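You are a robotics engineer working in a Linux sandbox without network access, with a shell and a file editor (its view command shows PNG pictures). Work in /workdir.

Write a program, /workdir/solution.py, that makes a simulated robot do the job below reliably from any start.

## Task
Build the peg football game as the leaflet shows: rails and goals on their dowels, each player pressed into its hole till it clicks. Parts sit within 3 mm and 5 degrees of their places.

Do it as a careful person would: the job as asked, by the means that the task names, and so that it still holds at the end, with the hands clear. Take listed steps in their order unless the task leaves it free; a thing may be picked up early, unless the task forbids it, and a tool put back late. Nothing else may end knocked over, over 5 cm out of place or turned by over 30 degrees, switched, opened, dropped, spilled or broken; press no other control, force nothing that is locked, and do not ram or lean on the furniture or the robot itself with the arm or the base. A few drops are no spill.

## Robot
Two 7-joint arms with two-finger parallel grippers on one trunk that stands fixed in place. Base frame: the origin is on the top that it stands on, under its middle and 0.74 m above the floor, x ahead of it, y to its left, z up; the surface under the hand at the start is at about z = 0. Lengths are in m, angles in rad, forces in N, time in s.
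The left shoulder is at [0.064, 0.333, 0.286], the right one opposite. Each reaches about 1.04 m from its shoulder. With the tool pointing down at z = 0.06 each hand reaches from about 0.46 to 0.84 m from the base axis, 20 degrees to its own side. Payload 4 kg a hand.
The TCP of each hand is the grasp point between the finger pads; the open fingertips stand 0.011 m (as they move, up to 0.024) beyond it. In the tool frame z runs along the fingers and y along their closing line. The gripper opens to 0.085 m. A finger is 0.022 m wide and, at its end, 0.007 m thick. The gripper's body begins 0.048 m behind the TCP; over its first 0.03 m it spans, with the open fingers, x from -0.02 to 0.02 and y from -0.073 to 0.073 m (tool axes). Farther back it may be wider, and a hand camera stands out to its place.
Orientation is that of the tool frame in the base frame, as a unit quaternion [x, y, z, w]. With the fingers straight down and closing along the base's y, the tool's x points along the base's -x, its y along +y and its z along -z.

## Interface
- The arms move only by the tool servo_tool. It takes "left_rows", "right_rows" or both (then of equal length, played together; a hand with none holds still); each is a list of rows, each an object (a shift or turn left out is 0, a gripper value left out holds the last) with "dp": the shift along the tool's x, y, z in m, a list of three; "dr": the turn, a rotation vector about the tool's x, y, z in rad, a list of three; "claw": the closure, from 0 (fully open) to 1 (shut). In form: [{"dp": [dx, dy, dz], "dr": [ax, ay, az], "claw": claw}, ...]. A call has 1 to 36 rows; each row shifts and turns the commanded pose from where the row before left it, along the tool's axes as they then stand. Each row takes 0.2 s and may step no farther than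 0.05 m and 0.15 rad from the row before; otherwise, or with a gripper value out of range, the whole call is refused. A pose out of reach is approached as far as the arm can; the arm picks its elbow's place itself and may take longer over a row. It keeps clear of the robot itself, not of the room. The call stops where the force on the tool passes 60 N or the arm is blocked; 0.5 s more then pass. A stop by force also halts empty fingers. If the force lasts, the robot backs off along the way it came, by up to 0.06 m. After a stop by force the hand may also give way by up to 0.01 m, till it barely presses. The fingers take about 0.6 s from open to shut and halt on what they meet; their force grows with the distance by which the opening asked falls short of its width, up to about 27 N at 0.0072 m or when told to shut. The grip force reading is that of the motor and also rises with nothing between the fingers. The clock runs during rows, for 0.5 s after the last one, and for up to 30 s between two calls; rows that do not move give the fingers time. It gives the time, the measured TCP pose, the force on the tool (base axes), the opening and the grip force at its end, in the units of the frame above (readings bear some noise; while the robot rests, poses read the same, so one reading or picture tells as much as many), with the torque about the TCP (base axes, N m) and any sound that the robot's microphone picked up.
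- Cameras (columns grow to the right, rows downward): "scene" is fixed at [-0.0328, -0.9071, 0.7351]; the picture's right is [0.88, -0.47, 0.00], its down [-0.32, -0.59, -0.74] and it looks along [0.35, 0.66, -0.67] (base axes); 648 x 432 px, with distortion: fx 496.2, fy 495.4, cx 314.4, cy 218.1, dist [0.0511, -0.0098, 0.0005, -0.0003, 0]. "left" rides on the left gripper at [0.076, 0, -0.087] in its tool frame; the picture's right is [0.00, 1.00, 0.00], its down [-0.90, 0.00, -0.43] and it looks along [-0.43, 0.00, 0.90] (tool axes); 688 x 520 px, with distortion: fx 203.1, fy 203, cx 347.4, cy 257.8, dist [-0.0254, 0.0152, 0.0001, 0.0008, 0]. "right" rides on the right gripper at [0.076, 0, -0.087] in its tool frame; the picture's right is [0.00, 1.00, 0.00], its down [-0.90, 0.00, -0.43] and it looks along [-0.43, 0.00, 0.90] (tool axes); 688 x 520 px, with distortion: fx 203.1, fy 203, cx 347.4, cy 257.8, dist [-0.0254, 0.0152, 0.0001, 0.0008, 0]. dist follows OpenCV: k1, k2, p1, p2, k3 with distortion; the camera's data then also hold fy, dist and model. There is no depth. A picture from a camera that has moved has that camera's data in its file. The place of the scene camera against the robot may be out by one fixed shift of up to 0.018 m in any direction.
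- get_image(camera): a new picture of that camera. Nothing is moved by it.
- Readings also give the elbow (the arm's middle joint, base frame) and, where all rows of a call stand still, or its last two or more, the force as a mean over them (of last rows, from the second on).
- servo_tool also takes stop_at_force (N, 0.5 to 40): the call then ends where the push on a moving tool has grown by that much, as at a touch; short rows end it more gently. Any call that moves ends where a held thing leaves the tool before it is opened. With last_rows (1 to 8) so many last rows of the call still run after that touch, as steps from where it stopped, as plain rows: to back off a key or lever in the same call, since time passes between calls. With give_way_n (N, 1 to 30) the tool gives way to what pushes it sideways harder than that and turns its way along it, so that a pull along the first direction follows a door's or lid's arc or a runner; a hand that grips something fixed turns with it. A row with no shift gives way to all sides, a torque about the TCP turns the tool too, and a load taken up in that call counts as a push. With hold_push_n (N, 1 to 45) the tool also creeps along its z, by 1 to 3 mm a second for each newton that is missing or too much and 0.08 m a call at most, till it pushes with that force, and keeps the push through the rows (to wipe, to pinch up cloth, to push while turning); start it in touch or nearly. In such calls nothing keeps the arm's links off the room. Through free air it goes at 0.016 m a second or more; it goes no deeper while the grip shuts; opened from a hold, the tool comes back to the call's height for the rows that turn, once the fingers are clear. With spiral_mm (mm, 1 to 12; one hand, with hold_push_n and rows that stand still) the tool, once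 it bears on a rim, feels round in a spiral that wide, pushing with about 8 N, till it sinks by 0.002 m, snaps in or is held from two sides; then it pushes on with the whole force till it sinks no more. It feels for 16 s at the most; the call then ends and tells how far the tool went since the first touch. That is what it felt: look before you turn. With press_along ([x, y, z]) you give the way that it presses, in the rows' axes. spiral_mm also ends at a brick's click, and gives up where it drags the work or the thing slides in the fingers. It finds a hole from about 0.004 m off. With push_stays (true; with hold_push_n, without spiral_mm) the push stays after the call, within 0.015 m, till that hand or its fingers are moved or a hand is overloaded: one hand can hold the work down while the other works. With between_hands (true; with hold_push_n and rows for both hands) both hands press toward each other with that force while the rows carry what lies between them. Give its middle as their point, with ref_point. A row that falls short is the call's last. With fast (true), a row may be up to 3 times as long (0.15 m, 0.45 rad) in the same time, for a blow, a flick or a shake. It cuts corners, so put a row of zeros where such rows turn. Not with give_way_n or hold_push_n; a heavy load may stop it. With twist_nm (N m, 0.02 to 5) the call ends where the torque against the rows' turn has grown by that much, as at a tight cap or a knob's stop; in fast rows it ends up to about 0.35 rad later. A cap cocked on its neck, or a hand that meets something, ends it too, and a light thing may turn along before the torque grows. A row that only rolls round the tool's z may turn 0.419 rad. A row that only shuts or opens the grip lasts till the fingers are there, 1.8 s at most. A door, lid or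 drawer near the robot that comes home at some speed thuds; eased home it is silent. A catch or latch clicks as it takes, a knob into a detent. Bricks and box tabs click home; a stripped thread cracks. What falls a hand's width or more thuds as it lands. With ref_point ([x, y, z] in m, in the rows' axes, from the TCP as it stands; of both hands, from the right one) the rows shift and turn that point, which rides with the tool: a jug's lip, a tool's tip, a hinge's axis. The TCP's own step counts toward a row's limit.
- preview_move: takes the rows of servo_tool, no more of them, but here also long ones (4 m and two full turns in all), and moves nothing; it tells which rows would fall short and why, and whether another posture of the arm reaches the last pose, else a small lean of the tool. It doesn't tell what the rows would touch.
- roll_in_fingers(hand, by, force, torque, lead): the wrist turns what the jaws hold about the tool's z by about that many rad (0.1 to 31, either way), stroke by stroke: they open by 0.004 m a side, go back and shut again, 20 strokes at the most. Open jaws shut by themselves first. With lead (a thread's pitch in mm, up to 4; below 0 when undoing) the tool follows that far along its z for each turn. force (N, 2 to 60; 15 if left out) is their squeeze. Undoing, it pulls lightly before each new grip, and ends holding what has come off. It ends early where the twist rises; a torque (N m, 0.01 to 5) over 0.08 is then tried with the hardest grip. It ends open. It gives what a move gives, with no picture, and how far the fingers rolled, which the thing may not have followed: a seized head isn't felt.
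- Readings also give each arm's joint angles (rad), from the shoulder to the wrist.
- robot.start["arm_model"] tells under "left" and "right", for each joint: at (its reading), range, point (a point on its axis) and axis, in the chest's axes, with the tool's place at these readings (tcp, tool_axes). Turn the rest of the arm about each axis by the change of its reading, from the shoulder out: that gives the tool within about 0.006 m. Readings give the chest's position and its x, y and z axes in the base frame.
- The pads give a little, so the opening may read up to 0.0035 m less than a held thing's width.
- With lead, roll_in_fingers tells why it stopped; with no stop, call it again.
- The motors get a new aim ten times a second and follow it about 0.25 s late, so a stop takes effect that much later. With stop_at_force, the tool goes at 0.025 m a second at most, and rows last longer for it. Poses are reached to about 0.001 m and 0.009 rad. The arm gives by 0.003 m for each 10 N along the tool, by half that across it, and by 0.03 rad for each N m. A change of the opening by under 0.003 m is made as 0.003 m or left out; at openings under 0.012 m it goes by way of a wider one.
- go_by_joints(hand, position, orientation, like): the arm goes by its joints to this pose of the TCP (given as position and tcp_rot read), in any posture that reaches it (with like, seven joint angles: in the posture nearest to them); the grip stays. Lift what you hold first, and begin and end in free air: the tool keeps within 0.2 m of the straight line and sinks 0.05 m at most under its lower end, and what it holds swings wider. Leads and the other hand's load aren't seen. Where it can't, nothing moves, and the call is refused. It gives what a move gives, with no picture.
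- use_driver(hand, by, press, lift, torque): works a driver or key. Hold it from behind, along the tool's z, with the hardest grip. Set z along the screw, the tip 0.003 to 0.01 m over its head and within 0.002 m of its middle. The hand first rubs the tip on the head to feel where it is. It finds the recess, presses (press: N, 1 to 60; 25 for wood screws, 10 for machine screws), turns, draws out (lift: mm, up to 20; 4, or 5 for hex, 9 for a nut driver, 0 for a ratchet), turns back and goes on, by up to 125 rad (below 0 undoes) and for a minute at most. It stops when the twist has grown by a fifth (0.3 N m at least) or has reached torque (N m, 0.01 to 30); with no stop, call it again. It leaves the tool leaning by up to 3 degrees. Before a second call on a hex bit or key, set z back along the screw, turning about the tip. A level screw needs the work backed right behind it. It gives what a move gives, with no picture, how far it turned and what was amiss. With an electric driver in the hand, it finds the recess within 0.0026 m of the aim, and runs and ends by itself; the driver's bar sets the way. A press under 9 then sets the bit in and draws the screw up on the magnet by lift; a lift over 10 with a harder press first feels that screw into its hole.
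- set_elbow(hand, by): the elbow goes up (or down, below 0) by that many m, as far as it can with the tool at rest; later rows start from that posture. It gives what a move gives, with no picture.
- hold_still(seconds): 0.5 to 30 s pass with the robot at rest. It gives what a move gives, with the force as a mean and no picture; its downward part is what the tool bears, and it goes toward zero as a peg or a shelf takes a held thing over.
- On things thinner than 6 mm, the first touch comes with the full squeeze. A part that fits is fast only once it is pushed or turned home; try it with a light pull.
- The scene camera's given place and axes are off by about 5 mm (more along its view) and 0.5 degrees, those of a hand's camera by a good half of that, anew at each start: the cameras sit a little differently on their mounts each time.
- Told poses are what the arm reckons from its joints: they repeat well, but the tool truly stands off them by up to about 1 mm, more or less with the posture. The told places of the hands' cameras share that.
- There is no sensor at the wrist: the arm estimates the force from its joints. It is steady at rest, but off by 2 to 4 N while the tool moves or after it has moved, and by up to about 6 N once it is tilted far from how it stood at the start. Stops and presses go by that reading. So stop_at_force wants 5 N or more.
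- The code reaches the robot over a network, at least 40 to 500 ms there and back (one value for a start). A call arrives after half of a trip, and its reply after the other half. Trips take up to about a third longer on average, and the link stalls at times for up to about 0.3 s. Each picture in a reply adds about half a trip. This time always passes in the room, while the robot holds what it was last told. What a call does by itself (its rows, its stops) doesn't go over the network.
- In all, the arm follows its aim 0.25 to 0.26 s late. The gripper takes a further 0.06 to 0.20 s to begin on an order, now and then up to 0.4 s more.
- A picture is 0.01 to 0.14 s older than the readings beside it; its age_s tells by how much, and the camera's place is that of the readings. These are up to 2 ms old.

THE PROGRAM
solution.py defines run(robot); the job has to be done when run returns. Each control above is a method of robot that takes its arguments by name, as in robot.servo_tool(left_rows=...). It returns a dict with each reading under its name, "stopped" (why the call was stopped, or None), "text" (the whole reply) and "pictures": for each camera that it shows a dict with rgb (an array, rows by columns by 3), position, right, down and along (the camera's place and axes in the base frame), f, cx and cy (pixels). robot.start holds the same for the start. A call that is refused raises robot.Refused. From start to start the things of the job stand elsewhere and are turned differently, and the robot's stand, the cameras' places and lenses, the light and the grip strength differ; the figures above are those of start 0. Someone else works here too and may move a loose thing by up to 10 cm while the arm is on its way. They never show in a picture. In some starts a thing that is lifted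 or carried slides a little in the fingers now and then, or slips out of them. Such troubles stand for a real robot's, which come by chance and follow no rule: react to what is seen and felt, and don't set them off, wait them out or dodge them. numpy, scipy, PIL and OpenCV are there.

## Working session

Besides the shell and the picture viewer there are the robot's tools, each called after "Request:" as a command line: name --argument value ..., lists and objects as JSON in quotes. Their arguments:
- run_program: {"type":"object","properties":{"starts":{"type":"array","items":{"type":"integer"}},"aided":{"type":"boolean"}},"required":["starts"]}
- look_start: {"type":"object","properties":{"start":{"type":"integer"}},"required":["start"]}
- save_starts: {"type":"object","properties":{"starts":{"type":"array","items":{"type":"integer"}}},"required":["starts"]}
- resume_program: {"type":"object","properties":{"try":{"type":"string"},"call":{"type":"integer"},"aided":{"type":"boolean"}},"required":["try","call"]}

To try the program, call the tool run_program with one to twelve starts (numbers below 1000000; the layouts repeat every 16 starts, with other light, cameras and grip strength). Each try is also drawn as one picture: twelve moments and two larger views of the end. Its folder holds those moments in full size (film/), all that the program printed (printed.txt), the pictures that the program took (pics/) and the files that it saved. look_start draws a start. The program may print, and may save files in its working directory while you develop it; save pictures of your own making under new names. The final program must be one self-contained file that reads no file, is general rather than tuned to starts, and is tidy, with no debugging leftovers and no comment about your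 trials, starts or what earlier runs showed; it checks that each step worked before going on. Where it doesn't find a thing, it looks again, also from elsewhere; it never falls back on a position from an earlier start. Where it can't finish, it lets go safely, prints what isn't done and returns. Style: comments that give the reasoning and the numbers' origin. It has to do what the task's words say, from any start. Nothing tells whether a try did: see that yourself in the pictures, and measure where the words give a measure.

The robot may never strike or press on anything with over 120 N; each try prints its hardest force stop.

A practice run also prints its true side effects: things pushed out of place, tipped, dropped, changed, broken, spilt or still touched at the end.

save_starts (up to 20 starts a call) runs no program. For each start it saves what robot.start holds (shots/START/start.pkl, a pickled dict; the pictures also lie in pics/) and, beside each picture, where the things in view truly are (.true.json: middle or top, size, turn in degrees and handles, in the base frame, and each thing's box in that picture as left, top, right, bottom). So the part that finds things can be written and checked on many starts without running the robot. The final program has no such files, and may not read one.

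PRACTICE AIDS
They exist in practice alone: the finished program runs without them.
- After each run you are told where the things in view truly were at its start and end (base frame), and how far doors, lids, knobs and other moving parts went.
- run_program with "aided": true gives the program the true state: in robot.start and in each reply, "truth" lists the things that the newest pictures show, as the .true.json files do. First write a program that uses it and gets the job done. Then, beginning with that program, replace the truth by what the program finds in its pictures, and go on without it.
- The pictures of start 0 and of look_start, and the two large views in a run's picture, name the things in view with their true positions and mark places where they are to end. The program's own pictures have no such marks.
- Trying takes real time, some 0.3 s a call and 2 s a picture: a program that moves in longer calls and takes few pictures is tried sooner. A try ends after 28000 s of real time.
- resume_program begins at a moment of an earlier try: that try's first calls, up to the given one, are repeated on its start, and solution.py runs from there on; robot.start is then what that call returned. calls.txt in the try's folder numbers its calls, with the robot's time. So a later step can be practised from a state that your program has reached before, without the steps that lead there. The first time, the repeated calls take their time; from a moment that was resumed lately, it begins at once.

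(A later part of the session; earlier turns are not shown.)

```bash
cd /workdir && sed -n 360,700p src/h_job.py
```

```text
        shape, T = part.shape, arm.tool @ part.held
        if arm.gap < part.grip.width - PADS_GIVE:
            raise Trouble(f"the {shape.name} slipped out of the fingers")
        if not part.grip.seats:
            return True
        if shape.sort == "rail":
            best = fit([view], shape, T, (0.2 * MM, 0.4 * MM, 3 * MM, 0, 0.03, 0.005), (2.5, 1.5))
            change = inv(T) @ best.T
            new = T @ flat(0, change[1, 3], 0, yaw_of(change))
            well = best.share > 0.5 and tilt_of(change) < 0.07
        else:
            shape, pads = HELD_GOAL if shape.sort == "goal" else shape, apply(inv(part.held), (0, 0, 0.012))
            poses = [T @ about(pads, pose(-slide * UP, (0, pitch, 0)))
                     for slide in steps(-1, 14, 1) * MM for pitch in np.radians(steps(-12, 12, 3))]
            best = seek([view], shape, poses, (0.4 * MM, 0.4 * MM, 3 * MM, 0.005, 0.03, 0.005), tries=6)
            if abs(best.T[2, 3] - T[2, 3]) < 1.3 * MM:
                same, other = (fit([view], shape, start, (MM, 0.4 * MM, 0.3 * MM, 0.005, 0.02, 0.005), (2, 1.5))
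                               for start in (T, shifted(best.T, (T[2, 3] - best.T[2, 3]) * UP)))
                # The shares of like fits scatter by some 0.07; within that, the hold has not changed.
                best = other if other.share > same.share + 0.07 else same
            new, well = best.T, best.share > 0.6
        change = inv(T) @ best.T  #DEV
        note("in hand", change[:3, 3] / MM, np.degrees(turn_of(change)), round(best.share, 2), best.count, arm.gap / MM, "" if well else "BAD")  #DEV
        if best.share > 0.6:
            part.held = inv(arm.tool) @ new
        return well

    def bring(self, goal, level=CARRY_LEVEL):
        """Travels with the held part."""
        arm, load = self.arm, balls_of(self.load.shape, self.load.held)[:, :3]
        way = self.scene.room().swerved(arm.route(arm.aim, goal, arm.roll, level)[0], load)
        arm.go([*arm.raised(way, 0), goal])

    def set_down(self, T):
        """Sets the held part down in a pose, by feel."""
        arm, part = self.arm, self.load
        self.bring(arm.raised(T @ inv(part.held), CARRY_LEVEL))
        self.in_hand(arm.look())
        tool = T @ inv(part.held)
        if not arm.play([shifted(tool, 0.014 * UP), shifted(tool, 3 * MM * UP)], step=0.004, stop_at_force=6):
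            arm.push_down(8 * MM, 5)
        note("set down", (arm.tool[:3, 3] - tool[:3, 3]) / MM, arm.force)  #DEV
        if part.shape.sort == "player" and not part.stray and arm.tool[2, 3] > tool[2, 3] + ENGAGE / 2:
            arm.feel_for_hole()
        arm.let_go(part.grip.opening)
        self.load, part.T = None, T
        self.scene.loose.append(part)
        arm.go([shifted(arm.aim, part.shape.height * UP)], step=0.01)

    def hand_over(self, way):
        """Passes the held rail to the other hand, and returns that hand's way."""
        giver, part = self.arm, self.load
        taker, grip, turn, onward = way.taker
        meeting, given = way.T @ inv(part.held), part.grip
        self.bring(self.level(meeting), level=meeting[2, 3])
        giver.go([meeting])
        T = giver.tool @ part.held @ turn
        far, near = (T @ pose(distance * UP) @ grip.tool for distance in (0.12, 0.035))
        taker.travel(far, level=far[2, 3], gap=40 * MM)
        try:
            taker.go([near])
            # It may have slid and turned between the giver's pads.
            pads = apply(inv(T) @ giver.tool, (0, 0, 0.012))
            poses = [T @ about(pads, flat(0, y, 0, yaw))
                     for y in steps(-10, 10, 1) * MM for yaw in steps(-0.15, 0.15, 0.015)]
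            best = seek([taker.look()], part.shape, poses, (2 * MM, MM, MM, 0.01, 0.01, 0.01))
            note("offered", (inv(T) @ best.T)[:3, 3] / MM, np.degrees(turn_of(inv(T) @ best.T)), round(best.share, 2), best.count)  #DEV
            if best.share < 0.55:
                raise Trouble("the rail is not where it was offered")
            taker.go([best.T @ pose(0.025 * UP) @ grip.tool])
            taker.lower(best.T @ grip.tool)
            if not self.shut_on(taker, part, grip, best.T):
                raise Trouble("the other hand did not get hold of the rail")
        except Trouble:
            taker.play([far])
            raise
        self.arm = taker
        stops = self.scene.stops(part) or [levelled(part.T, UP)]
        costs, turned = best_turns(taker, grip, self.scene.room(), part.shape, stops)
        part.T = turned[costs.argmin()]             # where it goes if it has to be put back
        giver.let_go(40 * MM)
        giver.go([shifted(giver.aim, 0.1 * way.T[:3, :3] @ given.up)], step=0.02)
        giver.park()
        taker.go([self.level(taker.aim)])
        return onward

    # ---- putting it in ----

    def put(self, place, seat):
        """Feels the held part onto its dowels or into its hole, pushes it down and lets go."""
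        arm, part, shape = self.arm, self.load, place.shape
        player, side_rail = shape.sort == "player", shape.name == "side rail"

        def measure(shift=0.0):
            view = arm.look()
            self.in_hand(view)
            return self.board_in(view) @ seat @ flat(shift, 0, 0) @ inv(part.held)

        # An end rail sits only 2.5 mm behind its goal, so it comes down 5 mm farther out.
        out = 5 * MM * unit(self.scene.board[:3, :3] @ seat[:3, 3]) * (shape.name == "end rail")
        # A side rail meets the end rails' tops before its dowels.
        left = shape.height if side_rail else ENGAGE
        self.bring(arm.raised(shifted(self.scene.board @ seat @ inv(part.held), out), CARRY_LEVEL))
        arm.lower(shifted(measure(), out + (left + 6 * MM) * UP))
        # It has just 0.5 mm of play at each end; if it catches there, it is tried a little along itself.
        shifts = iter(np.array([-1.1, 1.1, -2.2, 2.2]) * MM if side_rail else ())
        shift, misses, arm.clicked = 0.0, 0, False
        while True:
            home = measure(shift)
            arm.settle(shifted(home, (left + 4 * MM) * UP), apply(part.held, shape.joints))
            arm.push_down(left + 8 * MM, 6, 1.5 * MM)
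            left = arm.tool[2, 3] - home[2, 3]
            note("stage 1", (arm.tool[:3, 3] - home[:3, 3]) / MM, arm.force, arm.clicked, arm.reply[arm.name + "_ft_torque"])  #DEV
            # A peg sticks as soon as its chamfer is in; the dowels are a sliding fit.
            if left < (ENGAGE - 1.4 * MM if player else 3 * MM):
                break
            # It stops 10 mm up on a dowel's top, and 15 mm up on an end rail's.
            further = next(shifts, None) if left > ENGAGE + 2.5 * MM else None
            shift, misses = (shift / 2, misses + 1) if further is None else (further, misses)
            if misses >= 2 and further is None:
                arm.feel_for_hole()
                left = arm.tool[2, 3] - home[2, 3]
                note("after spiral", (arm.tool[:3, 3] - home[:3, 3]) / MM)  #DEV
                if left < (ENGAGE - 1.4 * MM if player else 7 * MM):
                    break
            if misses >= 4:
                raise Trouble(f"the {shape.name} does not go in")
            arm.rise(5 * MM)
        if player:
            arm.press_straight(home, 25, -1.5 * MM)      # the pads slip beyond about 20 N
        elif left > 1.5 * MM:
            arm.push_down(left + 6 * MM, 12)
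            note("stage 2", (arm.tool[:3, 3] - home[:3, 3]) / MM, arm.force, arm.clicked)  #DEV
        arm.let_go(part.grip.opening)
        self.load, place.filled = None, True
        place.done = place.clicked = player and arm.clicked

    def pressing_pose(self, place, spot):
        """The shut fingertips on a spot, with the hand that can get there. A leaning tool touches
        it with the tips' low edge."""
        options = [(heading, lean) for lean in LEANS for heading in np.radians(np.arange(0, 360, 15))]
        tools = [hand_at(spot, heading, lean)
                 @ pose((-np.sign(lean) * (FINGER_HALF - 0.5 * MM) * (abs(lean) > 0.2), 0, -tip_reach(0)))
                 for heading, lean in options]
        for arm in sorted(self.arms, key=lambda a: a is not self.arm):
            extra = [6 * lean ** 2 + 0.1 * abs(wrap(heading - yaw_of(arm.tool @ DOWN))) for heading, lean in options]
            costs = pose_costs(arm, self.scene.room(place), tools, 0) + extra
            for i in np.argsort(costs)[:60:4]:
                if costs[i] < IMPOSSIBLE:
                    self.use(arm)
                    if arm.can_follow([tools[i]]):
                        note("pressing pose", arm.name, np.degrees(options[i]), round(costs[i], 2))  #DEV
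                        return tools[i]
        raise Trouble("no hand reaches its top")

    def lean_of(self, place):
        """How far the head of a player that is not yet home stands beside its place."""
        view = self.arm.look()
        seat, leans = self.board_in(view) @ place.seat, np.radians(steps(-8, 8, 2))
        poses = [seat @ about(place.shape.joints[0], pose(z * UP, (a, b, 0)))
                 for z in steps(0, 10, 1) * MM for a in leans for b in leans]
        best = seek([view], place.shape, poses, (0.4 * MM, 0.4 * MM, 2 * MM, 0.04, 0.04, 0.005))
        note("seat", (inv(seat) @ best.T)[:3, 3] / MM, np.degrees(turn_of(inv(seat) @ best.T)), round(best.share, 2), best.count)  #DEV
        return (apply(best.T, place.shape.tops[0]) - apply(seat, place.shape.tops[0])) * (1, 1, 0) * (best.share > 0.6)

    def press(self, place, top):
        """Presses a part home with the shut fingertips, which take more force than the pads' friction.
        Returns how far its top then stands above where it should be."""
        loose_peg = place.shape.sort == "player" and not place.clicked
        # A player that leans is met where its head is, and drawn upright.
        off = self.lean_of(place) if loose_peg else np.zeros(3)
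        home = self.pressing_pose(place, apply(self.scene.board @ place.seat, top))
        arm = self.arm
        arm.go([arm.raised(arm.aim, 0.11)])
        arm.travel(shifted(home, off + 0.016 * UP), level=0.11, gap=0)
        arm.clicked = False
        if loose_peg:
            arm.settle(shifted(home, off + 0.012 * UP), np.zeros((1, 3)))
            arm.push_down(0.018, 6)
            arm.press_straight(pose(np.append(arm.tool[:2, 3] - off[:2], home[2, 3])), 45, -2 * TOLERANCE)
            place.clicked = arm.clicked
        else:
            arm.push_down(0.024, 15, 2 * MM)
        height = arm.tool[2, 3] - home[2, 3]
        note("pressed", (arm.tool[:3, 3] - home[:3, 3]) / MM, arm.force, arm.clicked)  #DEV
        arm.go([shifted(home, 0.02 * UP)])
        return height

    def secure(self, place):
        """Presses a part home and feels whether it sits. One that doesn't counts as loose again."""
        heights = [self.press(place, top) for top in place.shape.tops]
        player = place.shape.sort == "player"
        if min(heights) < -1.5 * TOLERANCE or max(heights) > TOLERANCE and not player:
            place.filled = place.clicked = False
            self.miss(place.shape, apply(self.scene.board, place.seat[:3, 3]))
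            raise Trouble("it does not sit on its place")
        # One that stands right down under the full push has clicked unheard, amid some other sound.
        place.clicked |= max(heights) < MM
        if player and not place.clicked:
            raise Trouble("it has not clicked yet")
        place.done = True

    # ---- the whole ----

    def recover(self):
        """Brings the hands and the knowledge of the scene in order after a step that went wrong."""
        arm, part = self.arm, self.load
        for other in self.arms:
            other.back_off()
        if part and arm.gap < part.grip.width - PADS_GIVE:
            note("DROPPED", part.shape.name, arm.tool[:3, 3] / MM)  #DEV
            self.load, self.dropped = None, True
            self.miss(part.shape, apply(arm.tool, part.held[:3, 3]))
            arm.go([arm.raised(arm.aim, CARRY_LEVEL)])
        elif part:
            self.use(arm)
            arm.rise(0.016, step=0.005)
            self.set_down(part.T)
        if arm and arm.wound_up:
            arm.park()
        if self.board_lost:
            self.find_the_board()
        if self.sought:
            shape, self.sought = self.sought, None
            self.look_for(shape)

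    def attempt(self, name, action, *arguments):
        """Runs an action from an orderly state; a trouble is printed and left to the next attempt."""
        try:
            self.recover()
            action(*arguments)
        except (Trouble, self.robot.Refused) as trouble:
            print(f"{name}: {trouble}")
            return False
        return True

    def carry(self, place):
        """Brings a part to a place, or one stop nearer to it."""
        if not self.scene.parts(place.shape):
            self.look_for(place.shape)
        part, way = self.choose(place)
        arm, board = self.arm, self.scene.board
        if way.taker:
            self.calibrate(way.taker[0])
        self.calibrate(arm)
        if isinstance(part.grip, Push):
            return self.shove(part, way)
        self.take(part)
        if way.taker:
            way = self.hand_over(way)
        if way.place:
            self.put(place, inv(board) @ way.T)
        else:
            part.stray = True
            self.set_down(way.T)

    def fill(self, place):
        # A part that slipped as it went in may have ended where it belongs.
        for part in self.scene.parts(place.shape):
            if self.scene.sticks_in(part, place):
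                self.scene.loose.remove(part)
                place.filled = True
        if not place.filled:
            self.carry(place)
        if place.filled and not place.done:
            self.secure(place)

    def fill_all(self, places):
        """A place that keeps failing waits till the others have had their turn."""
        for place in 2 * places:
            for _ in range(ATTEMPTS):
                if not place.done:
                    self.attempt(place.name, self.fill, place)
        return all(place.done for place in places)

    def inspect(self, places):
        """Looks over what is built, since a part that stands beside its dowels feels like one that sits.
        A part that no picture bears out is sought around its place; if it is not seen there, it is felt for."""
        scene = self.scene
        for view in self.overviews(scene.board[:3, 3]):
            self.board_in(view)
            places = [place for place in places if not scene.shows_seated(view, place)]
            note("inspect", *trace); trace.clear()  #DEV
            if not places:
                return
        for place in places:
            spot = apply(scene.board, place.seat[:3, 3])
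            place.done = place.clicked = place.filled = False
            self.losses.append((place.shape, spot))
            self.look_at(spot, [place.shape])
            place.filled = scene.missing(place.shape) > 0

    def build(self):
        """The leaflet's steps in their order. The next one begins only when all before it is whole."""
        places = []
        for step in self.scene.steps:
            places += step
            for looks in range(4):
                if not self.fill_all(places):
                    return
                if looks < 3 and self.attempt("the look over the game", self.inspect, places):
                    if all(place.done for place in places):
                        break

    def finish(self):
        """Puts back what the hand still holds, or else lowers it where it is; takes both hands away."""
        for _ in range(3):
            try:
                if self.load:
                    self.recover()
                for arm in self.arms:
                    arm.back_off()
                    arm.park()
                return
            except (Trouble, self.robot.Refused) as trouble:
                print(trouble)
                if self.load:
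                    self.arm.push_down(self.arm.tool[2, 3], 6, 4 * MM)
                    self.arm.set_gap(self.load.grip.opening)
                    self.load = None


def run(robot):
    robot = Log(robot)  #DEV
    builder = Builder(robot)
    hook(builder); nudging(builder); trapping(builder)  #DEV
    try:
        for shape in reversed(SHAPES.values()):
            builder.attempt(f"the {shape.name}s", builder.look_for, shape)
        builder.build()
    finally:
        builder.finish()
        robot.save()  #DEV
    undone = [place.name for place in builder.scene.places if not place.done]
    print("Not done: " + "; ".join(undone) if undone else "The game is built.")
```

```bash
cd /workdir && cat src/g_scene.py
```

```text
# ------------------------------------------------------------------------------------------------
# What is known of the things on the table
# ------------------------------------------------------------------------------------------------
def calibrate(views, boards):
    """The camera's place on its mount, from the pitch's lines in pictures of several poses; also the
    board's pose and the lines' miss in pixels. The mount's spread is that of the data sheet."""
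    marks = []
    for view, board in zip(views, boards):
        points = apply(board, PITCH.points)
        good, uv, n = find_lines(view, points, PITCH.along @ board[:3, :3].T, 2 * MM)
        good &= view.sees(points) & (np.abs(dot(view.project(points) - uv, n)) < 0.9)
        marks.append((view, PITCH.points[good], uv[good], n[good]))

    def board_at(x):
        return flat(boards[0][0, 3] + x[6], boards[0][1, 3] + x[7], BOARD_TOP + x[8], yaw_of(boards[0]) + x[9])

    def misses(x):
        mount = pose(x[:3], x[3:6])
        return np.concatenate([dot(view.project(apply(board_at(x), points), view.told @ mount) - uv, n)
                               for view, points, uv, n in marks] + [x[:3] / 0.003, x[3:6] / 0.005, [x[8] / 0.0002]])

    best = least_squares(misses, np.zeros(10), loss="soft_l1", f_scale=0.3, x_scale=1e-3)
    note("mount", best.x[:3] / MM, np.degrees(best.x[3:6]), best.x[8] / MM, np.percentile(np.abs(best.fun), [50, 90]))  #DEV
    return pose(best.x[:3], best.x[3:6]), board_at(best.x), np.percentile(np.abs(best.fun), 90)


class Part:
    """A loose part and its pose when last seen. A stray one is not where and as it was laid out."""

    def __init__(self, shape, T):
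        self.shape, self.T = shape, T
        self.stray = False
        self.faced = shape.sort != "goal"       # whether it is known which way round it stands
        self.grip = self.held = None            # in the hand: the grip, and its pose in the tool's frame

    @property
    def middle(self):
        return apply(self.T, self.shape.height / 2 * UP)

    @property
    def balls(self):
        return balls_of(self.shape, self.T)

    @property
    def underside(self):
        return underside_of(self.shape, self.T)

    def shows(self, view, best, least=0.6):
        """Whether a fit in a picture is of this part. A rail that was pushed along itself still fits with
        its long edges, but not with its holes. Those of a fallen one may face sideways, or be lit from below."""
        by_edges_alone = self.shape.sort != "rail" or self.stray
        return best.share > least and (by_edges_alone or has_holes(view, self.shape, best.T, if_hidden=True))

    def update(self, T, view):
        """Takes over a new measure, turned like the last one unless the picture shows a goal's net.
        Beyond 0.2 m a goal's posts are too few pixels wide to be sure."""
        turns = [0, np.pi] if self.shape.sort == "goal" else self.shape.turns
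        self.T = max((T @ flat(0, 0, 0, turn) for turn in turns), key=lambda turned: turned[:3, 0] @ self.T[:3, 0])
        if self.shape.sort == "goal":
            turned, near = facing(view, self.T), norm(view.eye - T[:3, 3]) < 0.2
            if turned is not None and (near or not self.faced):
                self.T, self.faced = turned, near


class Place:
    """A place on the board, as a pose in the board's frame."""

    def __init__(self, shape, x, y, turn):
        self.shape, self.seat = shape, flat(x * MM, y * MM, 0, turn)
        self.name = f"the {shape.name} at ({x:g}, {y:g}) mm on the board"
        self.filled = False                     # a part has been put there
        self.clicked = False
        self.done = False                       # it is known to sit home


class Scene:
    def __init__(self):
        self.board = None
        self.steps = [[Place(SHAPES[name], *spot) for spot in spots] for name, spots in STEPS]
        self.places = sum(self.steps, [])
        self.loose = []                         # the one seen longest ago first
        self.homes = []                         # shapes and poses of the parts as they were laid out
        self.trays = {}                         # measured only once a part has strayed
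        self.tried = []                         # where parts were reached for, and with what grip

    def parts(self, shape):
        return [part for part in self.loose if part.shape is shape]

    def wanted(self, shape):
        return sum(place.shape is shape and not place.filled for place in self.places)

    def missing(self, shape):
        return self.wanted(shape) - len(self.parts(shape))

    def tries(self, part, grip=None):
        """How often a part was reached for where it lies now; with a grip, how often with its kind."""
        return sum(norm(middle - part.middle) < 0.01 and (grip is None or kind == grip.kind)
                   for middle, kind in self.tried)

    def sticks_in(self, part, place):
        """Whether a part that counts as loose is so far in a place that it only wants pressing."""
        joints = apply(inv(self.board @ place.seat) @ part.T, part.shape.joints)
        deep = 0.7 * ENGAGE if part.shape.sort == "player" else 2 * MM
        return upright(part.T) and any(norm(off[:, :2]).max() < TOLERANCE and off[:, 2].max() < deep
                                       for off in (joints - part.shape.joints, joints[::-1] - part.shape.joints))

    def shows_seated(self, view, place):
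        """Whether a picture shows a part on its place. The lines around an empty hole fit up to 0.4 of a
        player's contour; a part that is on only one of its dowels still fits with up to 0.6 of its own."""
        shape, seat = place.shape, self.board @ place.seat
        best = fit([view], shape, seat, (MM, MM, MM, 0, 0, 0.01))
        off = norm(apply(best.T, shape.joints) - apply(seat, shape.joints)).max()
        trace.append(f"{best.share:.2f}/{best.count}/{off / MM:.1f}")  #DEV
        return best.share > (0.55 if shape.sort == "player" else 0.65) and best.count > 30 and off < TOLERANCE / 2

    def add(self, shape, T, views):
        """Notes a part that was seen. With one too many, the oldest sighting is of a part that has moved."""
        known = [part for part in self.parts(shape) if norm(part.T[:3, 3] - T[:3, 3]) < shape.apart]
        part = known[0] if known else Part(shape, T)
        for view in views:
            part.update(T, view)
        self.loose = [other for other in self.loose if other is not part] + [part]
        if self.missing(shape) < 0:
            self.loose.remove(self.parts(shape)[0])
        if not known and sum(home is shape for home, _ in self.homes) < self.wanted(shape):
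            self.homes.append((shape, part.T))
        note("found", shape.name, T[:3, 3] / MM, round(np.degrees(yaw_of(part.T))), round(np.degrees(tilt_of(part.T)))) if not known else None  #DEV

    def take_stock(self, views, shapes):
        """Notes the loose parts that stand upright beside the board."""
        for shape in filter(self.wanted, shapes):
            for T in find_standing(views, shape):
                clear = all(spaces(balls_of(shape, T), part.balls).min() > -2 * MM for part in self.loose if part.stray)
                if clear and not over_block(self.board, BOARD_HALF + 0.01, T[:3, 3]):
                    self.add(shape, T, views)

    def things(self, sort):
        """Shapes and poses of the known parts of a sort, loose or seated."""
        known = [(part.shape, part.T) for part in self.loose]
        known += [(place.shape, self.board @ place.seat) for place in self.places if place.filled]
        return [(shape, T) for shape, T in known if shape.sort == sort]

    def forget_moved(self, views, shapes):
        """Forgets the parts that two near pictures do not show where they were."""
        for part in [part for part in self.loose if part.shape in shapes]:
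            fits = [(view, fit([view], part.shape, part.T, resting(part.shape, part.T, MM, MM), (2.5, 1.5)))
                    for view in views if norm(view.eye[:2] - part.middle[:2]) < 0.2]
            shown = [part.shows(view, best) for view, best in fits if best.count > 30]
            if len(shown) > 1 and not any(shown):
                note("forgot", part.shape.name, part.T[:3, 3] / MM, [round(best.share, 2) for _, best in fits])  #DEV
                self.loose.remove(part)

    def note_strays(self, views, shapes):
        """Notes the parts that lie in any way. The longest are looked for first, as a short rail would
        fit on them too. Returns the spots where something seems to lie that wants a closer look."""
        snapshot(self, views, shapes)  #DEV
        self.forget_moved(views, shapes)
        hints = []
        for shape in sorted(shapes, key=lambda shape: -shape.lever):
            for _ in range(self.missing(shape)):
                best = find_fallen([view.without(self.things(shape.sort)) for view in views], shape, self.balls())
                note("fallen?", shape.name, *([round(best.share, 2), best.count, best.T[:3, 3] / MM, round(np.degrees(yaw_of(best.T))), round(np.degrees(tilt_of(best.T)))] if best else []))  #DEV
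                if best is None or best.share < shape.sure:
                    hints += [best.T[:3, 3]] if best else []
                    break
                part = Part(shape, shape.right_way_up(best.T))
                # Overviews tell a height to 2 mm; it cannot lie lower than on the ground, unless its peg is in a hole.
                sunk = self.room().ground(part.balls[:, :3], -3 * MM) + part.balls[:, 3] - part.balls[:, 2]
                most = 0 if shape.sort == "player" and upright(part.T) else 3 * MM
                part.T, part.stray = shifted(part.T, np.clip(sunk.max(), 0, most) * UP), True
                for view in views:
                    part.update(part.T, view)
                self.loose.append(part)
        return hints

    def note_trays(self, views):
        for colour in TRAYS:
            # The rails are nearly orange.
            tray = find_tray([view.without(self.things("rail")) for view in views], colour)
            if tray:
                self.trays[colour] = tray

    def balls(self, *but):
        """The parts, and the bare dowels of the places, as obstacles; but not those that are named."""
        balls = [part.balls for part in self.loose if part not in but]
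        for place in self.places:
            seat = self.board @ place.seat
            if place.filled and place not in but:
                balls.append(balls_of(place.shape, seat))
            elif place.shape.sort != "player" and place not in but:
                balls.append(np.column_stack([apply(seat, place.shape.joints + 7 * MM * UP), [3 * MM] * 2]))
        return np.concatenate(balls)

    def rack(self):
        """The pose of the rack's top and its half sizes, from where the players stood; if all were seen."""
        spots = [T[:2, 3] / MM for shape, T in self.homes if shape.sort == "player"]
        if len(spots) < sum(place.shape.sort == "player" for place in self.places):
            return []
        middle, size, degrees = cv2.minAreaRect(np.float32(spots))
        return [(flat(*np.array(middle) * MM, RACK_TOP, np.radians(degrees)), np.array(size) * MM / 2 + RACK_RIM)]

    def room(self, *but):
        # The stand is behind the board and the trays; what was dropped later tells nothing of it.
        edge = apply(self.board, corners([(np.append(-BOARD_HALF, 0), np.append(BOARD_HALF, 0))]))[:, 0].max()
        farthest = max([edge + 0.01] + [balls_of(*home)[:, 0].max() for home in self.homes])
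        blocks, trays = [(self.board, BOARD_HALF)] + self.rack(), list(self.trays.values())
        edges = [(shifted(floor, (TRAY_RIM - TRAY_FLOOR) * UP), half) for floor, half in trays]
        # The fingers pass a block's edge only on the way to a part that lies lower.
        edges += [(top, half) for top, half in blocks
                  if any(part.middle[2] < top[2, 3] for part in self.loose if part.stray and part in but)]
        return Room(blocks + trays, np.concatenate([self.balls(*but)] + [edge_balls(*top) for top in edges]), farthest)

    def stops(self, part):
        """Free and level poses in which to set a part down for a while. A player stands on its peg or lies,
        on the bare spots of the pitch; the others go on the emptied rack or where one was laid out."""
        shape, headings = part.shape, [flat(0, 0, 0, heading) for heading in np.radians(np.arange(0, 360, 30))]
        lying = pose((shape.height / 3, 0, shape.boxes[..., 0].max()), (0, -np.pi / 2, 0))
        if shape.sort == "player":
            stances = [pose(ENGAGE * UP)] + [heading @ lying for heading in headings]
            stops = [self.board @ flat(x * MM, side * y * MM, 0) @ T for T in stances
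                     for x, y in ((-125, 70), (0, 86), (125, 70)) for side in (-1, 1)]
        else:
            stances = [np.eye(4)]
            if shape.sort == "goal":
                stances += [lying, lying @ flat(0, 0, 0, np.pi), pose(shape.height * UP) @ DOWN]
            stops = [top @ flat(shift, shift, 0) @ heading @ T for top, _ in self.rack()
                     for shift in (0, 0.025, -0.025) for heading in headings for T in stances]
            stops += [T for home, T in self.homes if home is shape]
            stops = [T for T in stops if not over_block(self.board, BOARD_HALF + 0.02, balls_of(shape, T)[:, :3]).any()]
        others = self.balls(part)
        return [T for T in stops if spaces(balls_of(shape, T), others).min() > 12 * MM
                and not (upright(part.T) and norm(T[:2, 3] - part.T[:2, 3]) < 0.02)]


# ------------------------------------------------------------------------------------------------
# Ways for a part: to its place, or first to where it can be taken with another grip
# ------------------------------------------------------------------------------------------------
DETOUR = 4.0                                    # cost of one more grip
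PUSH_LEANS = np.radians([0, 15, -15, 30, -30])


class Way:
    """The pose to which a held part goes next, and the cost from there to the end. It is either put
    in a `place`, or set down, or taken over by a `taker`: the other hand, its grip and its way."""

    def __init__(self, cost, T, place=None, taker=None):
        self.cost, self.T, self.place, self.taker = cost, T, place, taker


def straight_ways(scene, arms, place):
    """For each hand and grip that can put a part in a place, the way there."""
    room, ways = scene.room(place, *[part for part in scene.parts(place.shape) if part.stray]), {}
    for arm, grip in itertools.product(arms, GRIPS[place.shape]):
        if grip.seats:
            (cost,), (seat,) = best_turns(arm, grip, room, place.shape, [scene.board @ place.seat])
            ways[arm, grip] = Way(cost, seat, place)
    return ways


def ways_by_stops(scene, arms, part, ways=None):
    """These ways and those that lead to them by up to three stops; without any, just the ways to an upright stop."""
    stops, room = scene.stops(part), scene.room(part)
    if not stops:
        return {}
    table = {hold: best_turns(*hold, room, part.shape, stops) for hold in itertools.product(arms, GRIPS[part.shape])}
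    if ways is None:
        return {hold: Way(costs[i], turned[i]) for hold, (costs, turned) in table.items()
                for i in [np.argmin(np.where(upright(turned), costs, np.inf))] if upright(turned[i])}
    ways = dict(ways)
    for _ in range(3):
        onward = np.min([np.where(grip.suits(turned), costs + grip.cost + ways[arm, grip].cost, np.inf)
                         for (arm, grip), (costs, turned) in table.items() if (arm, grip) in ways], 0)
        for hold, (costs, turned) in table.items():
            totals = costs + onward + DETOUR
            if hold not in ways or totals.min() < ways[hold].cost:
                ways[hold] = Way(totals.min(), turned[totals.argmin()])
    return ways


def ways_by_hand_over(arms, shape, ways):
    """For a rail on its side, which one hand alone cannot turn up: it is held between the shoulders,
    rolled by 45 degrees, so that the other hand comes in from the other side by as much. The hands
    are 44 mm thick; they keep 55 mm apart, with their cameras turned away from each other."""
    found = {}
    for giver, taker in (arms, arms[::-1]):
        meeting = flat(0.36, 0, 0.17, 0 if giver.shoulder[1] > 0 else np.pi) @ pose(turn=(np.pi / 4, 0, 0))
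        offers = [(way.cost + grip.cost + taker.strain(meeting @ turn @ grip.tool), turn @ grip.tool, grip, way)
                  for (arm, grip), way in ways.items() if arm is taker and grip.seats and way.cost < np.inf
                  for turn in (flat(0, 0, 0, turn) for turn in shape.turns)]
        for grip in GRIPS[shape]:
            fitting = [(cost, other, way, tool @ inv(other.tool)) for cost, tool, other, way in offers
                       for apart in [tool[0, 3] - grip.tool[0, 3]]
                       if abs(apart) > 54 * MM and apart * tool[0, 0] > 0 > apart * grip.tool[0, 0]
                       and apart * tool[0, 2] < 1e-6 and apart * grip.tool[0, 2] > -1e-6]
            if fitting and not grip.seats:
                cost, other, way, turn = min(fitting, key=lambda offer: offer[0])
                cost += giver.strain(meeting @ grip.tool) + DETOUR
                found[giver, grip] = Way(cost, meeting, taker=(taker, other, turn, way))
    return found


def pushes(part, yaw):
    """Ways to put the flat back of the shut fingers 14 mm behind a part, to push it toward `yaw`; best on its
    middle line and 4 mm over its underside. Beside a wall they have to keep off that, and a narrow gap
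    takes only a corner of leaning fingers. A lying player is low enough for them to slant along the way."""
    frame, swept = flat(*part.middle[:2], 0, yaw), hand_boxes(0)[1:3] * (1, 100, 1)
    (x, y, z), radius = apply(inv(frame), part.balls[:, :3]).T, part.balls[:, 3]
    slants = np.radians([0, 20, -20] if part.shape.sort == "player" else [0])
    stances = [pose(7 * MM * abs(slant) * UP, (0, slant, 0)) @ flat(0, 0, 0, heading)
               for slant in slants for heading in (-np.pi / 2, np.pi / 2)]
    for aside, rise in itertools.product(steps(-12, 12, 3) * MM, steps(0, 6, 3) * MM):
        rear = np.where(np.abs(y - aside) < FINGER_HALF + radius + 3 * MM, x - radius, np.inf)
        spot = frame @ pose((rear.min() - 21 * MM, aside, (z - radius)[rear < rear.min() + 0.012].min() + 4 * MM + rise))
        for stance, lean in itertools.product(stances, PUSH_LEANS):
            push = Push(part, spot @ stance, lean, yaw, (abs(aside) + rise) / (4 * MM), on_top=False)
            # Fingers that cover little of the part may pass over it or by it.
            cover = (radius - beyond_boxes(apply(inv(push.tool), part.shape.balls[:, :3]), swept)).max()
            if cover > 3 * MM:
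                push.cost += 4 * ramp(cover, 8 * MM, 3 * MM)
                yield push


def drags(part, yaw):
    """Ways to set the shut fingertips lengthwise on a part; they hold it better than a tray does, but not
    than the table. A goal would topple, and a player would roll unless it is drawn along itself."""
    sort = part.shape.sort
    along = part.T[:2, 0 if sort == "rail" else 2]
    heading = np.arctan2(along[1], along[0])
    if part.underside > TRAY_FLOOR / 2 and (sort == "rail" or sort == "player" and abs(np.sin(heading - yaw)) < 0.3):
        low, high = part.shape.boxes[0 if sort == "rail" else 1]
        top = apply(part.T, (low + high) / 2) + UP / np.abs(2 * part.T[2, :3] / (high - low)).max()
        for aside, turn, lean in itertools.product((0, -4 * MM, 4 * MM), (0, np.pi), PUSH_LEANS):
            spot = flat(*top, heading + turn) @ pose((-np.sign(lean) * FINGER_HALF, aside, 0))
            yield Push(part, spot, lean, yaw, 0.5 + abs(aside) / (2 * MM), on_top=True)


def shoves(scene, arms, part, ways):
    """For a part that lies too close to something for a grip: the pushes along its own axes and the board's
    that slide it to where one of the ways can begin, or without any, just aside. Each is a hand, a push and its way."""
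    shape, room = part.shape, scene.room(part)

    def ground_and_space(T):
        space = beyond_boxes(apply(inv(T), room.balls[:, :3]), shape.boxes) - room.balls[:, 3]
        return room.ground(balls_of(shape, T)[:, :3], 3 * MM), space.min(initial=0)

    def slides_to(T, before=ground_and_space(part.T)):
        ground, space = ground_and_space(T)
        return np.abs(ground - before[0]).max() < TRAY_FLOOR + MM and space > before[1] - 2.5 * MM

    level_axis = max(part.T[:2, :3].T, key=norm)
    for yaw in np.add.outer([np.arctan2(*level_axis[::-1]), yaw_of(scene.board)], np.arange(4) * np.pi / 2).flat:
        path = np.array([shifted(part.T, distance * flat(0, 0, 0, yaw)[:3, 0]) for distance in steps(0, 240, 5) * MM])
        poses = list(itertools.takewhile(slides_to, path[:-3]))[3::3]
        onward = np.arange(len(poses)) / 3
        if ways and poses:
            onward += np.min([best_turns(arm, grip, room, shape, poses, taking=True)[0] + grip.cost + way.cost
                              for (arm, grip), way in ways.items()], 0)
        if onward.min(initial=np.inf) == np.inf:
            continue
        moves, ends = [*pushes(part, yaw), *drags(part, yaw)], path[::3][:onward.argmin() + 3]
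        tools = np.array([push.tool for push in moves])
        for arm in arms:
            costs = np.zeros((len(moves), len(ends)))
            for i, end in enumerate(ends):
                open_ = costs[:, i] < np.inf
                costs[open_, i:] = np.maximum(costs[open_, i], pose_costs(arm, room, end @ tools[open_], 0))[:, None]
            for push, row in zip(moves, costs):
                # From behind, the fingers go one step farther than the part, which they do not touch at first.
                first = 1 if push.on_top else 2
                totals = row[first:][:len(ends) - 2] + onward[:len(ends) - 2]
                yield arm, push, Way(totals.min() + DETOUR, ends[first + totals.argmin()])
```

```bash
cd /workdir && cat src/e_arm.py; diff -u src_v10/h_job.py src/h_job.py | head -230
```

```text
# ------------------------------------------------------------------------------------------------
# One arm
# ------------------------------------------------------------------------------------------------
UPPER_ARM, FOREARM, WRIST_TO_TCP = 0.4208, 0.3143, 0.3095      # from the arm model's joint axes
ELBOW_UP = [-0.6, 0.2, 0, 1.87, 0, 1.1, 0]                     # either arm's joints where it is parked
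CARRY_LEVEL = 0.125        # TCP height at which a held goal or peg passes 15 mm over a seated goal


def angle_about(a, b, axis):
    return np.arctan2(dot(np.cross(a, b), axis), dot(a, b))


def heading_and_tilt(tool):
    """Splits a tool's orientation into its camera's heading and its tilt from straight down."""
    heading = yaw_of(tool @ DOWN)
    return heading, turn_of(tool @ DOWN @ flat(0, 0, 0, -heading))


def rows_between(start, poses):
    rows = []
    for T in poses:
        step, start = inv(start) @ T, T
        rows.append({"dp": step[:3, 3].tolist(), "dr": turn_of(step).tolist()})
    return rows


class Arm:
    def __init__(self, robot, name):
        self.robot, self.name = robot, name
        model = robot.start["arm_model"][name]
        self.shoulder = np.append(model["point"][0][:2], model["point"][1][2]) + robot.start["chest position"]
        self.roll_sense = np.sign(np.dot(model["axis"][6], model["tool_axes"][2]))
        self.mount, self.calibrated = np.eye(4), False
        self.clicked = self.barred = False
        self.read(robot.start)
        self.aim = self.tool        # rows are steps from the commanded pose, so it is tracked here

    def read(self, reply):
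        self.tool = pose(reply[self.name + "_position"], Rotation.from_quat(reply[self.name + "_tcp_rot"]).as_rotvec())
        self.gap = reply[self.name + "_finger_gap"]
        self.force = np.array(reply[self.name + "_contact_force"])
        self.joints = reply[self.name + "_joint angles"]
        self.roll = self.roll_sense * self.joints[6]
        self.clicked |= any(sound in str(reply.get("heard")) for sound in ("snap", "click"))
        self.reply = reply  #DEV

    def view_of(self, picture):
        return View(picture, self.mount, self.tool, self.gap)

    def look(self):
        return self.view_of(self.robot.get_image(camera=self.name)["pictures"][self.name])

    # ---- what the arm can reach ----

    def posture(self, tools):
        """Shoulder-to-wrist distance and the three wrist angles for tool poses, with the elbow up."""
        y, z = tools[..., :3, 1], tools[..., :3, 2]
        out = tools[..., :3, 3] - WRIST_TO_TCP * z - self.shoulder
        span, ahead = norm(out), unit(out)
        side = unit(np.cross(UP, ahead))
        c = np.clip((UPPER_ARM ** 2 + span ** 2 - FOREARM ** 2) / (2 * UPPER_ARM * span), -1, 1)[..., None]
        forearm = unit(out - UPPER_ARM * (c * ahead + np.sqrt(1 - c * c) * np.cross(ahead, side)))
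        hinge = unit(np.cross(forearm, z))
        return span, angle_about(side, hinge, forearm), angle_about(forearm, z, hinge), angle_about(hinge, -y, z)

    def strain(self, tools):
        """0 for easy poses, 1 near a limit and steeply more beyond it. The elbow's range allows a
        span of 0.244 to 0.735 m; the wrist flips when straight, bends to 2.04 and rolls to 3.05.
        The forearm meets the other arm when the wrist comes within 0.16 m of that arm's foot."""
        span, twist, bend, roll = self.posture(tools)
        across = norm((tools[..., :3, 3] - WRIST_TO_TCP * tools[..., :3, 2] - self.shoulder * (1, -1, 1))[..., :2])
        limits = ((span, 0.28, 0.255), (span, 0.68, 0.72), (bend, 0.3, 0.12), (bend, 1.8, 1.98),
                  (np.abs(twist), 1.1, 1.7), (np.abs(roll), 2.6, 2.92), (across, 0.2, 0.178))
        return sum(np.maximum((value - easy) / (hard - easy), 0) ** 4 for value, easy, hard in limits)

    def raised(self, tools, level):
        """Poses lifted to a level, or higher where the wrist would come too near the shoulder."""
        tools = np.array(tools)
        out = tools[..., :3, 3] - WRIST_TO_TCP * tools[..., :3, 2] - self.shoulder
        lack = 0.265 ** 2 - dot(out[..., :2], out[..., :2])
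        clear = (lack > 0) * np.maximum(np.sqrt(np.abs(lack)) - out[..., 2], 0)
        tools[..., 2, 3] += np.maximum(level - tools[..., 2, 3], clear)
        return tools

    def route(self, start, goal, roll, level=CARRY_LEVEL):
        """Poses that lead up to a level, across and down to the goal, and the wrist's roll there.
        The way bends round the arm's own foot, and the wrist turns the way its joint allows."""
        a, b = self.raised(start, level), self.raised(goal, level)
        (heading_a, tilt_a), (heading_b, tilt_b) = heading_and_tilt(a), heading_and_tilt(b)
        out_a, out_b = a[:3, 3] - self.shoulder, b[:3, 3] - self.shoulder
        ways = []
        for turn in wrap(heading_b - heading_a) + 2 * np.pi * np.array([0, -1, 1]):
            count = int(max(norm(out_b - out_a) / 0.04, np.hypot(turn, norm(tilt_b - tilt_a)) / 0.135)) + 1
            way = []
            for t in np.arange(count + 1) / count:
                out = out_a + t * (out_b - out_a)
                least = min(0.27, (1 - t) * norm(out_a[:2]) + t * norm(out_b[:2]))
                out[:2] *= max(1, least / norm(out[:2]))
                tilted = pose(self.shoulder + out, tilt_a + t * (tilt_b - tilt_a))
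                way.append(self.raised(tilted @ hand_at((0, 0, 0), heading_a + t * turn), level))
            rolls = np.unwrap(np.append(roll, self.posture(np.array(way))[3]))
            ways.append((abs(rolls[-1]), way, rolls[-1]))
        _, way, roll = min(ways, key=lambda w: w[0])
        return way + [goal], roll

    def can_follow(self, goals):
        """Asks the robot whether the routes through these poses are in reach and clear of itself."""
        poses, roll = [self.aim], self.roll
        for goal in goals:
            way, roll = self.route(poses[-1], goal, roll)
            poses += way[:-2:4] + way[-2:]
        if len(poses) > 37:
            poses = [poses[i] for i in np.linspace(0, len(poses) - 1, 37).round().astype(int)]
        reply = self.robot.preview_move(**{self.name + "_rows": rows_between(self.aim, poses[1:])})
        note("preview", reply["text"][:300]) if "fall short" in reply["text"] else None  #DEV
        return "fall short" not in reply["text"]

    # ---- moving ----

    def play(self, poses, step=0.045, gap=None, **options):
        """Moves through the poses in rows of at most `step` and 0.14 rad. Returns why it stopped, if it did."""
        fine = [self.aim]
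        for T in poses:
            start, move = fine[-1], inv(fine[-1]) @ T
            count = int(np.ceil(max(norm(move[:3, 3]) / step, norm(turn_of(move)) / 0.14) - 1e-6))
            fine += [start @ pose(t * move[:3, 3], t * turn_of(move)) for t in np.linspace(0, 1, count + 1)[1:]]
        rows = rows_between(self.aim, fine[1:]) or [{}]
        if gap is not None:
            rows[0]["claw"] = float(np.clip(1 - gap / FULL_GAP, 0, 1))
        for first in range(0, len(rows), 36):
            reply = self.robot.servo_tool(**{self.name + "_rows": rows[first:first + 36]}, **options)
            self.read(reply)
            self.barred = "out of reach" in reply["text"]
            stopped = reply["stopped"] or self.barred and "the pose is out of reach"
            if stopped:
                note("stopped", stopped[:200], reply.get("heard"), reply["text"][:200] * (not reply["stopped"])) if "stop_at_force" not in options or "force on the tool changed" not in stopped else None  #DEV
                self.aim = self.tool
                return stopped
        self.aim = fine[-1]
        return None

    def go(self, poses, **options):
        """A move through free air, which has to arrive. After a miss of more than the arm's own error, the
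        next rows count from where the tool stands, and the last pose is asked for once more."""
        for way, near in ((poses, 4 * MM), (poses[-1:], 12 * MM)):
            stopped = self.play(way, **options)
            if stopped:
                raise Trouble(f"the {self.name} hand was stopped: {stopped}")
            if norm(self.tool[:3, 3] - self.aim[:3, 3]) < near:
                return
            self.aim = self.tool
        raise Trouble(f"the {self.name} hand did not arrive")

    def lower(self, goal):
        """A short way down where something may be in the way. 8 N is twice the force reading's error."""
        self.go([goal], step=0.005, stop_at_force=8)

    def reach_down(self, goal):
        """The last way down to a part. Fingers that touch something come up again by 1.5 mm; returns
        by how much they are then short of the goal."""
        if not self.play([goal], step=0.005, stop_at_force=8):
            return 0.0
        short = max(self.tool[2, 3] - goal[2, 3], 0) + 1.5 * MM
        note("short", short / MM)  #DEV
        self.rise(1.5 * MM)
        return short

    def travel(self, goal, level=CARRY_LEVEL, **options):
        self.go(self.route(self.aim, goal, self.roll, level)[0], **options)

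    def rise(self, height, **options):
        self.go([shifted(self.aim, height * UP)], **options)

    def settle(self, goal, points, within=0.55 * MM):
        """Brings points that ride on the tool to where the goal has them. Each aim is met with a
        fresh error of about 0.5 mm and 0.3 degrees, so only half of a small miss is asked for again."""
        for _ in range(5):
            miss = norm((apply(goal, points) - apply(self.tool, points)) * (1, 1, 0.4)).max()
            if miss < within:
                break
            rest = inv(self.tool) @ goal
            share = 1.0 if miss > 1.5 * MM else 0.5
            self.go([self.aim @ pose(share * rest[:3, 3], share * turn_of(rest))])
        note("settled", (miss / MM).round(2)) if miss > 1.2 * MM else None  #DEV

    def set_gap(self, gap):
        self.play([], gap=gap)

    def push_down(self, distance, force, step=1.2 * MM):
        """Goes down till the push has grown by `force`; tells whether it did. At 6 mm/s the arm's
        lag of 0.25 s adds about 4 N."""
        return self.play([shifted(self.aim, -distance * UP)], step=step, stop_at_force=force) is not None

    def press_straight(self, goal, force, depth):
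        """Presses down in steps of 2 mm (5 N) till it clicks, the push reaches `force` or the tool
        is `depth` above the goal. The loaded arm bends sideways, which would cock a peg by several
        degrees and jam it, so each step also steers back over the goal."""
        for step in range(25):
            if self.clicked or self.force[2] > force or self.tool[2, 3] < goal[2, 3] + depth:
                break
            drift = (goal[:3, 3] - self.tool[:3, 3]) * (1, 1, 0)
            down = 2 * MM * (norm(drift) < 1.5 * MM or step % 3 == 2)
            if self.play([shifted(self.aim, 0.7 * drift - down * UP)]):
                break
            trace.append(((self.tool[:3, 3] - goal[:3, 3]) / MM).round(1).tolist() + [self.force[2]])  #DEV
        note("press", len(trace), trace[-2:], self.clicked); trace.clear()  #DEV

    def let_go(self, opening):
        """The arm is unloaded first, or it would spring down as the fingers open."""
        self.go([shifted(self.aim, self.tool[:3, 3] - self.aim[:3, 3])])
        self.set_gap(opening)

    def feel_for_hole(self):
        """Lets the robot spiral on the rim until the part sinks."""
        still, down = {self.name + "_rows": [{}] * 3}, (self.tool[:3, :3].T @ -UP).tolist()
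        self.read(self.robot.servo_tool(**still, hold_push_n=8, spiral_mm=3, press_along=down))
        self.aim = self.tool
        note("spiral", self.reply["stopped"], self.reply.get("heard"))  #DEV

    def back_off(self):
        """From the edge of its reach, the way up and toward its own side is nearly always open."""
        if self.barred:
            aside = np.clip(self.shoulder[1] - self.tool[1, 3], -0.06, 0.06)
            self.play([shifted(self.aim, (0, aside, 0.05))], step=0.01, stop_at_force=8)

    @property
    def wound_up(self):
        """Work close to its foot can leave the shoulder turned round, where its joints soon run out."""
        return abs(self.joints[0]) > 2 or self.joints[1] < -0.1

    def park(self):
        """Waits high on its own side, 35 degrees outward, where the other arm never has to go."""
        outward = 0.6 * np.sign(self.shoulder[1])
        spot = hand_at(self.shoulder + (0.34 * np.cos(outward), 0.34 * np.sin(outward), -0.03), outward)
        if self.wound_up:
            self.play(self.route(self.aim, spot, self.roll, 0.18)[0])
        elif norm((self.tool - spot)[:3, 3]) > 0.02:
            self.travel(spot, level=0.18)
        if self.wound_up and self.tool[2, 3] > 0.17:
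            self.read(self.robot.go_by_joints(hand=self.name, position=spot[:3, 3].tolist(), like=ELBOW_UP,
                                              orientation=Rotation.from_matrix(spot[:3, :3]).as_quat().tolist()))
            self.aim = self.tool
            note("unwound", self.joints)  #DEV
--- src_v10/h_job.py	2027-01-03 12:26:12.755224535 +0000
+++ src/h_job.py	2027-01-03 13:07:52.294685274 +0000
@@ -166,9 +166,9 @@
 
     # ---- taking a part ----
 
-    def options(self, parts, ways):
-        """The best hands and grips that take one of these parts and have a way on; if all are poor, also
-        the pushes that free one. What has been tried before on a part as it lies comes last."""
+    def options(self, parts, ways, anyhow=False):
+        """The best hands and grips that take one of these parts and have a way on; if all are poor, also the pushes
+        that free one, or that move it `anyhow`. What has been tried before on a part as it lies comes last."""
         scene, options = self.scene, []
         ways = {hold: way for hold, way in ways.items() if way.cost < np.inf}
 
@@ -182,7 +182,7 @@
             for (arm, grip), way in ways.items():
                 (cost,), (T,) = best_turns(arm, grip, room, part.shape, [part.T], taking=True)
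                 offer(cost, arm, grip, part, T, way)
-        if ways and all(option[0] > POOR for option in options):
+        if anyhow or ways and all(option[0] > POOR for option in options):
             for part in [part for part in parts if not (part.shape.sort == "player" and upright(part.T))]:
                 for arm, push, way in shoves(scene, self.arms, part, ways):
                     offer(0, arm, push, part, part.T, way)
@@ -206,6 +206,8 @@
         for other in list(scene.loose):
             if any(other is not part and spaces(other.balls, part.balls).min() < 0.04 for part in parts):
                 yield from self.options([other], ways_by_stops(scene, self.arms, other))
+        # Any push is better than giving up, as the part may roll or turn to where it can be gripped.
+        yield from self.options(strays, {}, anyhow=True)
 
     def choose(self, place):
         """The first plan that the robot can follow: the part, with its grip and turned to suit it, and its way."""
@@ -216,8 +218,9 @@
                 self.scene.tried.append((part.middle, grip.kind))
                 part.T, part.grip = T, grip
                 return part, way
-        raise Trouble("no grip reaches both the part and its place" if self.scene.parts(place.shape)
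-                      else "no such part is to be seen")
+        if self.scene.parts(place.shape):
+            self.lose(self.scene.parts(place.shape)[-1], "is in reach of no grip that gets it to its place")
+        raise Trouble("no such part is to be seen")
 
     def look_from_above(self, tool):
         """A pose for a picture before a grip, best with the camera right over the work: with the
@@ -281,20 +284,17 @@
         if norm((part.T[:3, :3] @ grip.up)[:2]) * shape.lever < 2 * MM:
             part.T = refit(views, levelled(part.T, grip.up), 1, 1).T
         arm.settle(hover(), np.zeros((1, 3)), 1.2 * MM)
-        short = 0.0
-        if arm.play([part.T @ grip.tool], step=0.005, stop_at_force=8):
-            # Beside a fallen part, the fingertips may touch the ground just before they are there.
-            short = max(arm.tool[2, 3] - (part.T @ grip.tool)[2, 3], 0) + 1.5 * MM
-            note("short", short / MM)  #DEV
-            if short > 4 * MM * part.stray:
-                self.scene.tried.append((part.middle, grip.kind))
-                self.lose(part, "cannot be reached: the fingers met something")
-            arm.rise(1.5 * MM)
+        # Beside a fallen part, the fingertips may touch the ground just before they are there.
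+        short = arm.reach_down(part.T @ grip.tool)
+        if short > 4 * MM * part.stray:
+            self.scene.tried.append((part.middle, grip.kind))
+            self.lose(part, "cannot be reached: the fingers met something")
         view = arm.look()
         both = refit([views[0], view], part.T, 2, 1)
         close = fit([view], shape, both.T, resting(shape, both.T, MM, 0), (1.5,))
         note("both", (both.T[:3, 3] - part.T[:3, 3]) / MM, round(both.share, 2), round(close.share, 2), close.count, both.T[:3, 3] / MM, (close.T[:3, 3] - both.T[:3, 3]) / MM)  #DEV
-        if not part.shows(view, close):
+        # Seen from so low, a lying part has its near edge in its own shadow.
+        if not part.shows(view, close, 0.6 if grip.seats else 0.45):
             self.lose(part, "moved")
         part.T = close.T
         if not short:
@@ -312,7 +312,7 @@
                 raise Trouble("the rail has sagged in the fingers")
 
     def shove(self, part, way):
-        """Slides a part along with the shut fingers. It may roll or swerve, so it is looked for anew."""
+        """Slides a part along with the shut fingers. It may roll, swerve or stay behind, so it is looked for anew."""
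         arm, move = self.arm, way.T[:3, 3] - part.T[:3, 3]
         arm.travel(self.look_from_above(part.T @ part.grip.tool), gap=28 * MM)
         self.confirm(part)
@@ -324,10 +324,11 @@
             # The stop leaves the arm barely touching; 1.5 mm more make 5 N.
             ready = arm.push_down(0.013, 5) and not arm.play([shifted(arm.aim, -1.5 * MM * UP)])
         else:
-            ready = not arm.play([start], step=0.005, stop_at_force=8)
+            ready = arm.reach_down(start) < 4 * MM
         if ready:
             arm.play([shifted(arm.aim, move)], step=0.004, stop_at_force=8)
         note("shoved", (arm.tool[:3, 3] - start[:3, 3]) / MM, move / MM, arm.force)  #DEV
+        self.miss(part.shape, part.middle)
         part.T = shifted(part.T, (arm.tool[:3, 3] - start[:3, 3]) * (1, 1, 0))
         free = shifted(arm.aim, 4 * MM * (UP if on_top else -unit(move)))
         arm.play([free, shifted(free, 0.04 * UP)], step=0.01)
@@ -681,7 +682,7 @@
 def run(robot):
     robot = Log(robot)  #DEV
     builder = Builder(robot)
-    hook(builder); nudging(builder)  #DEV
+    hook(builder); nudging(builder); trapping(builder)  #DEV
     try:
         for shape in reversed(SHAPES.values()):
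             builder.attempt(f"the {shape.name}s", builder.look_for, shape)
```

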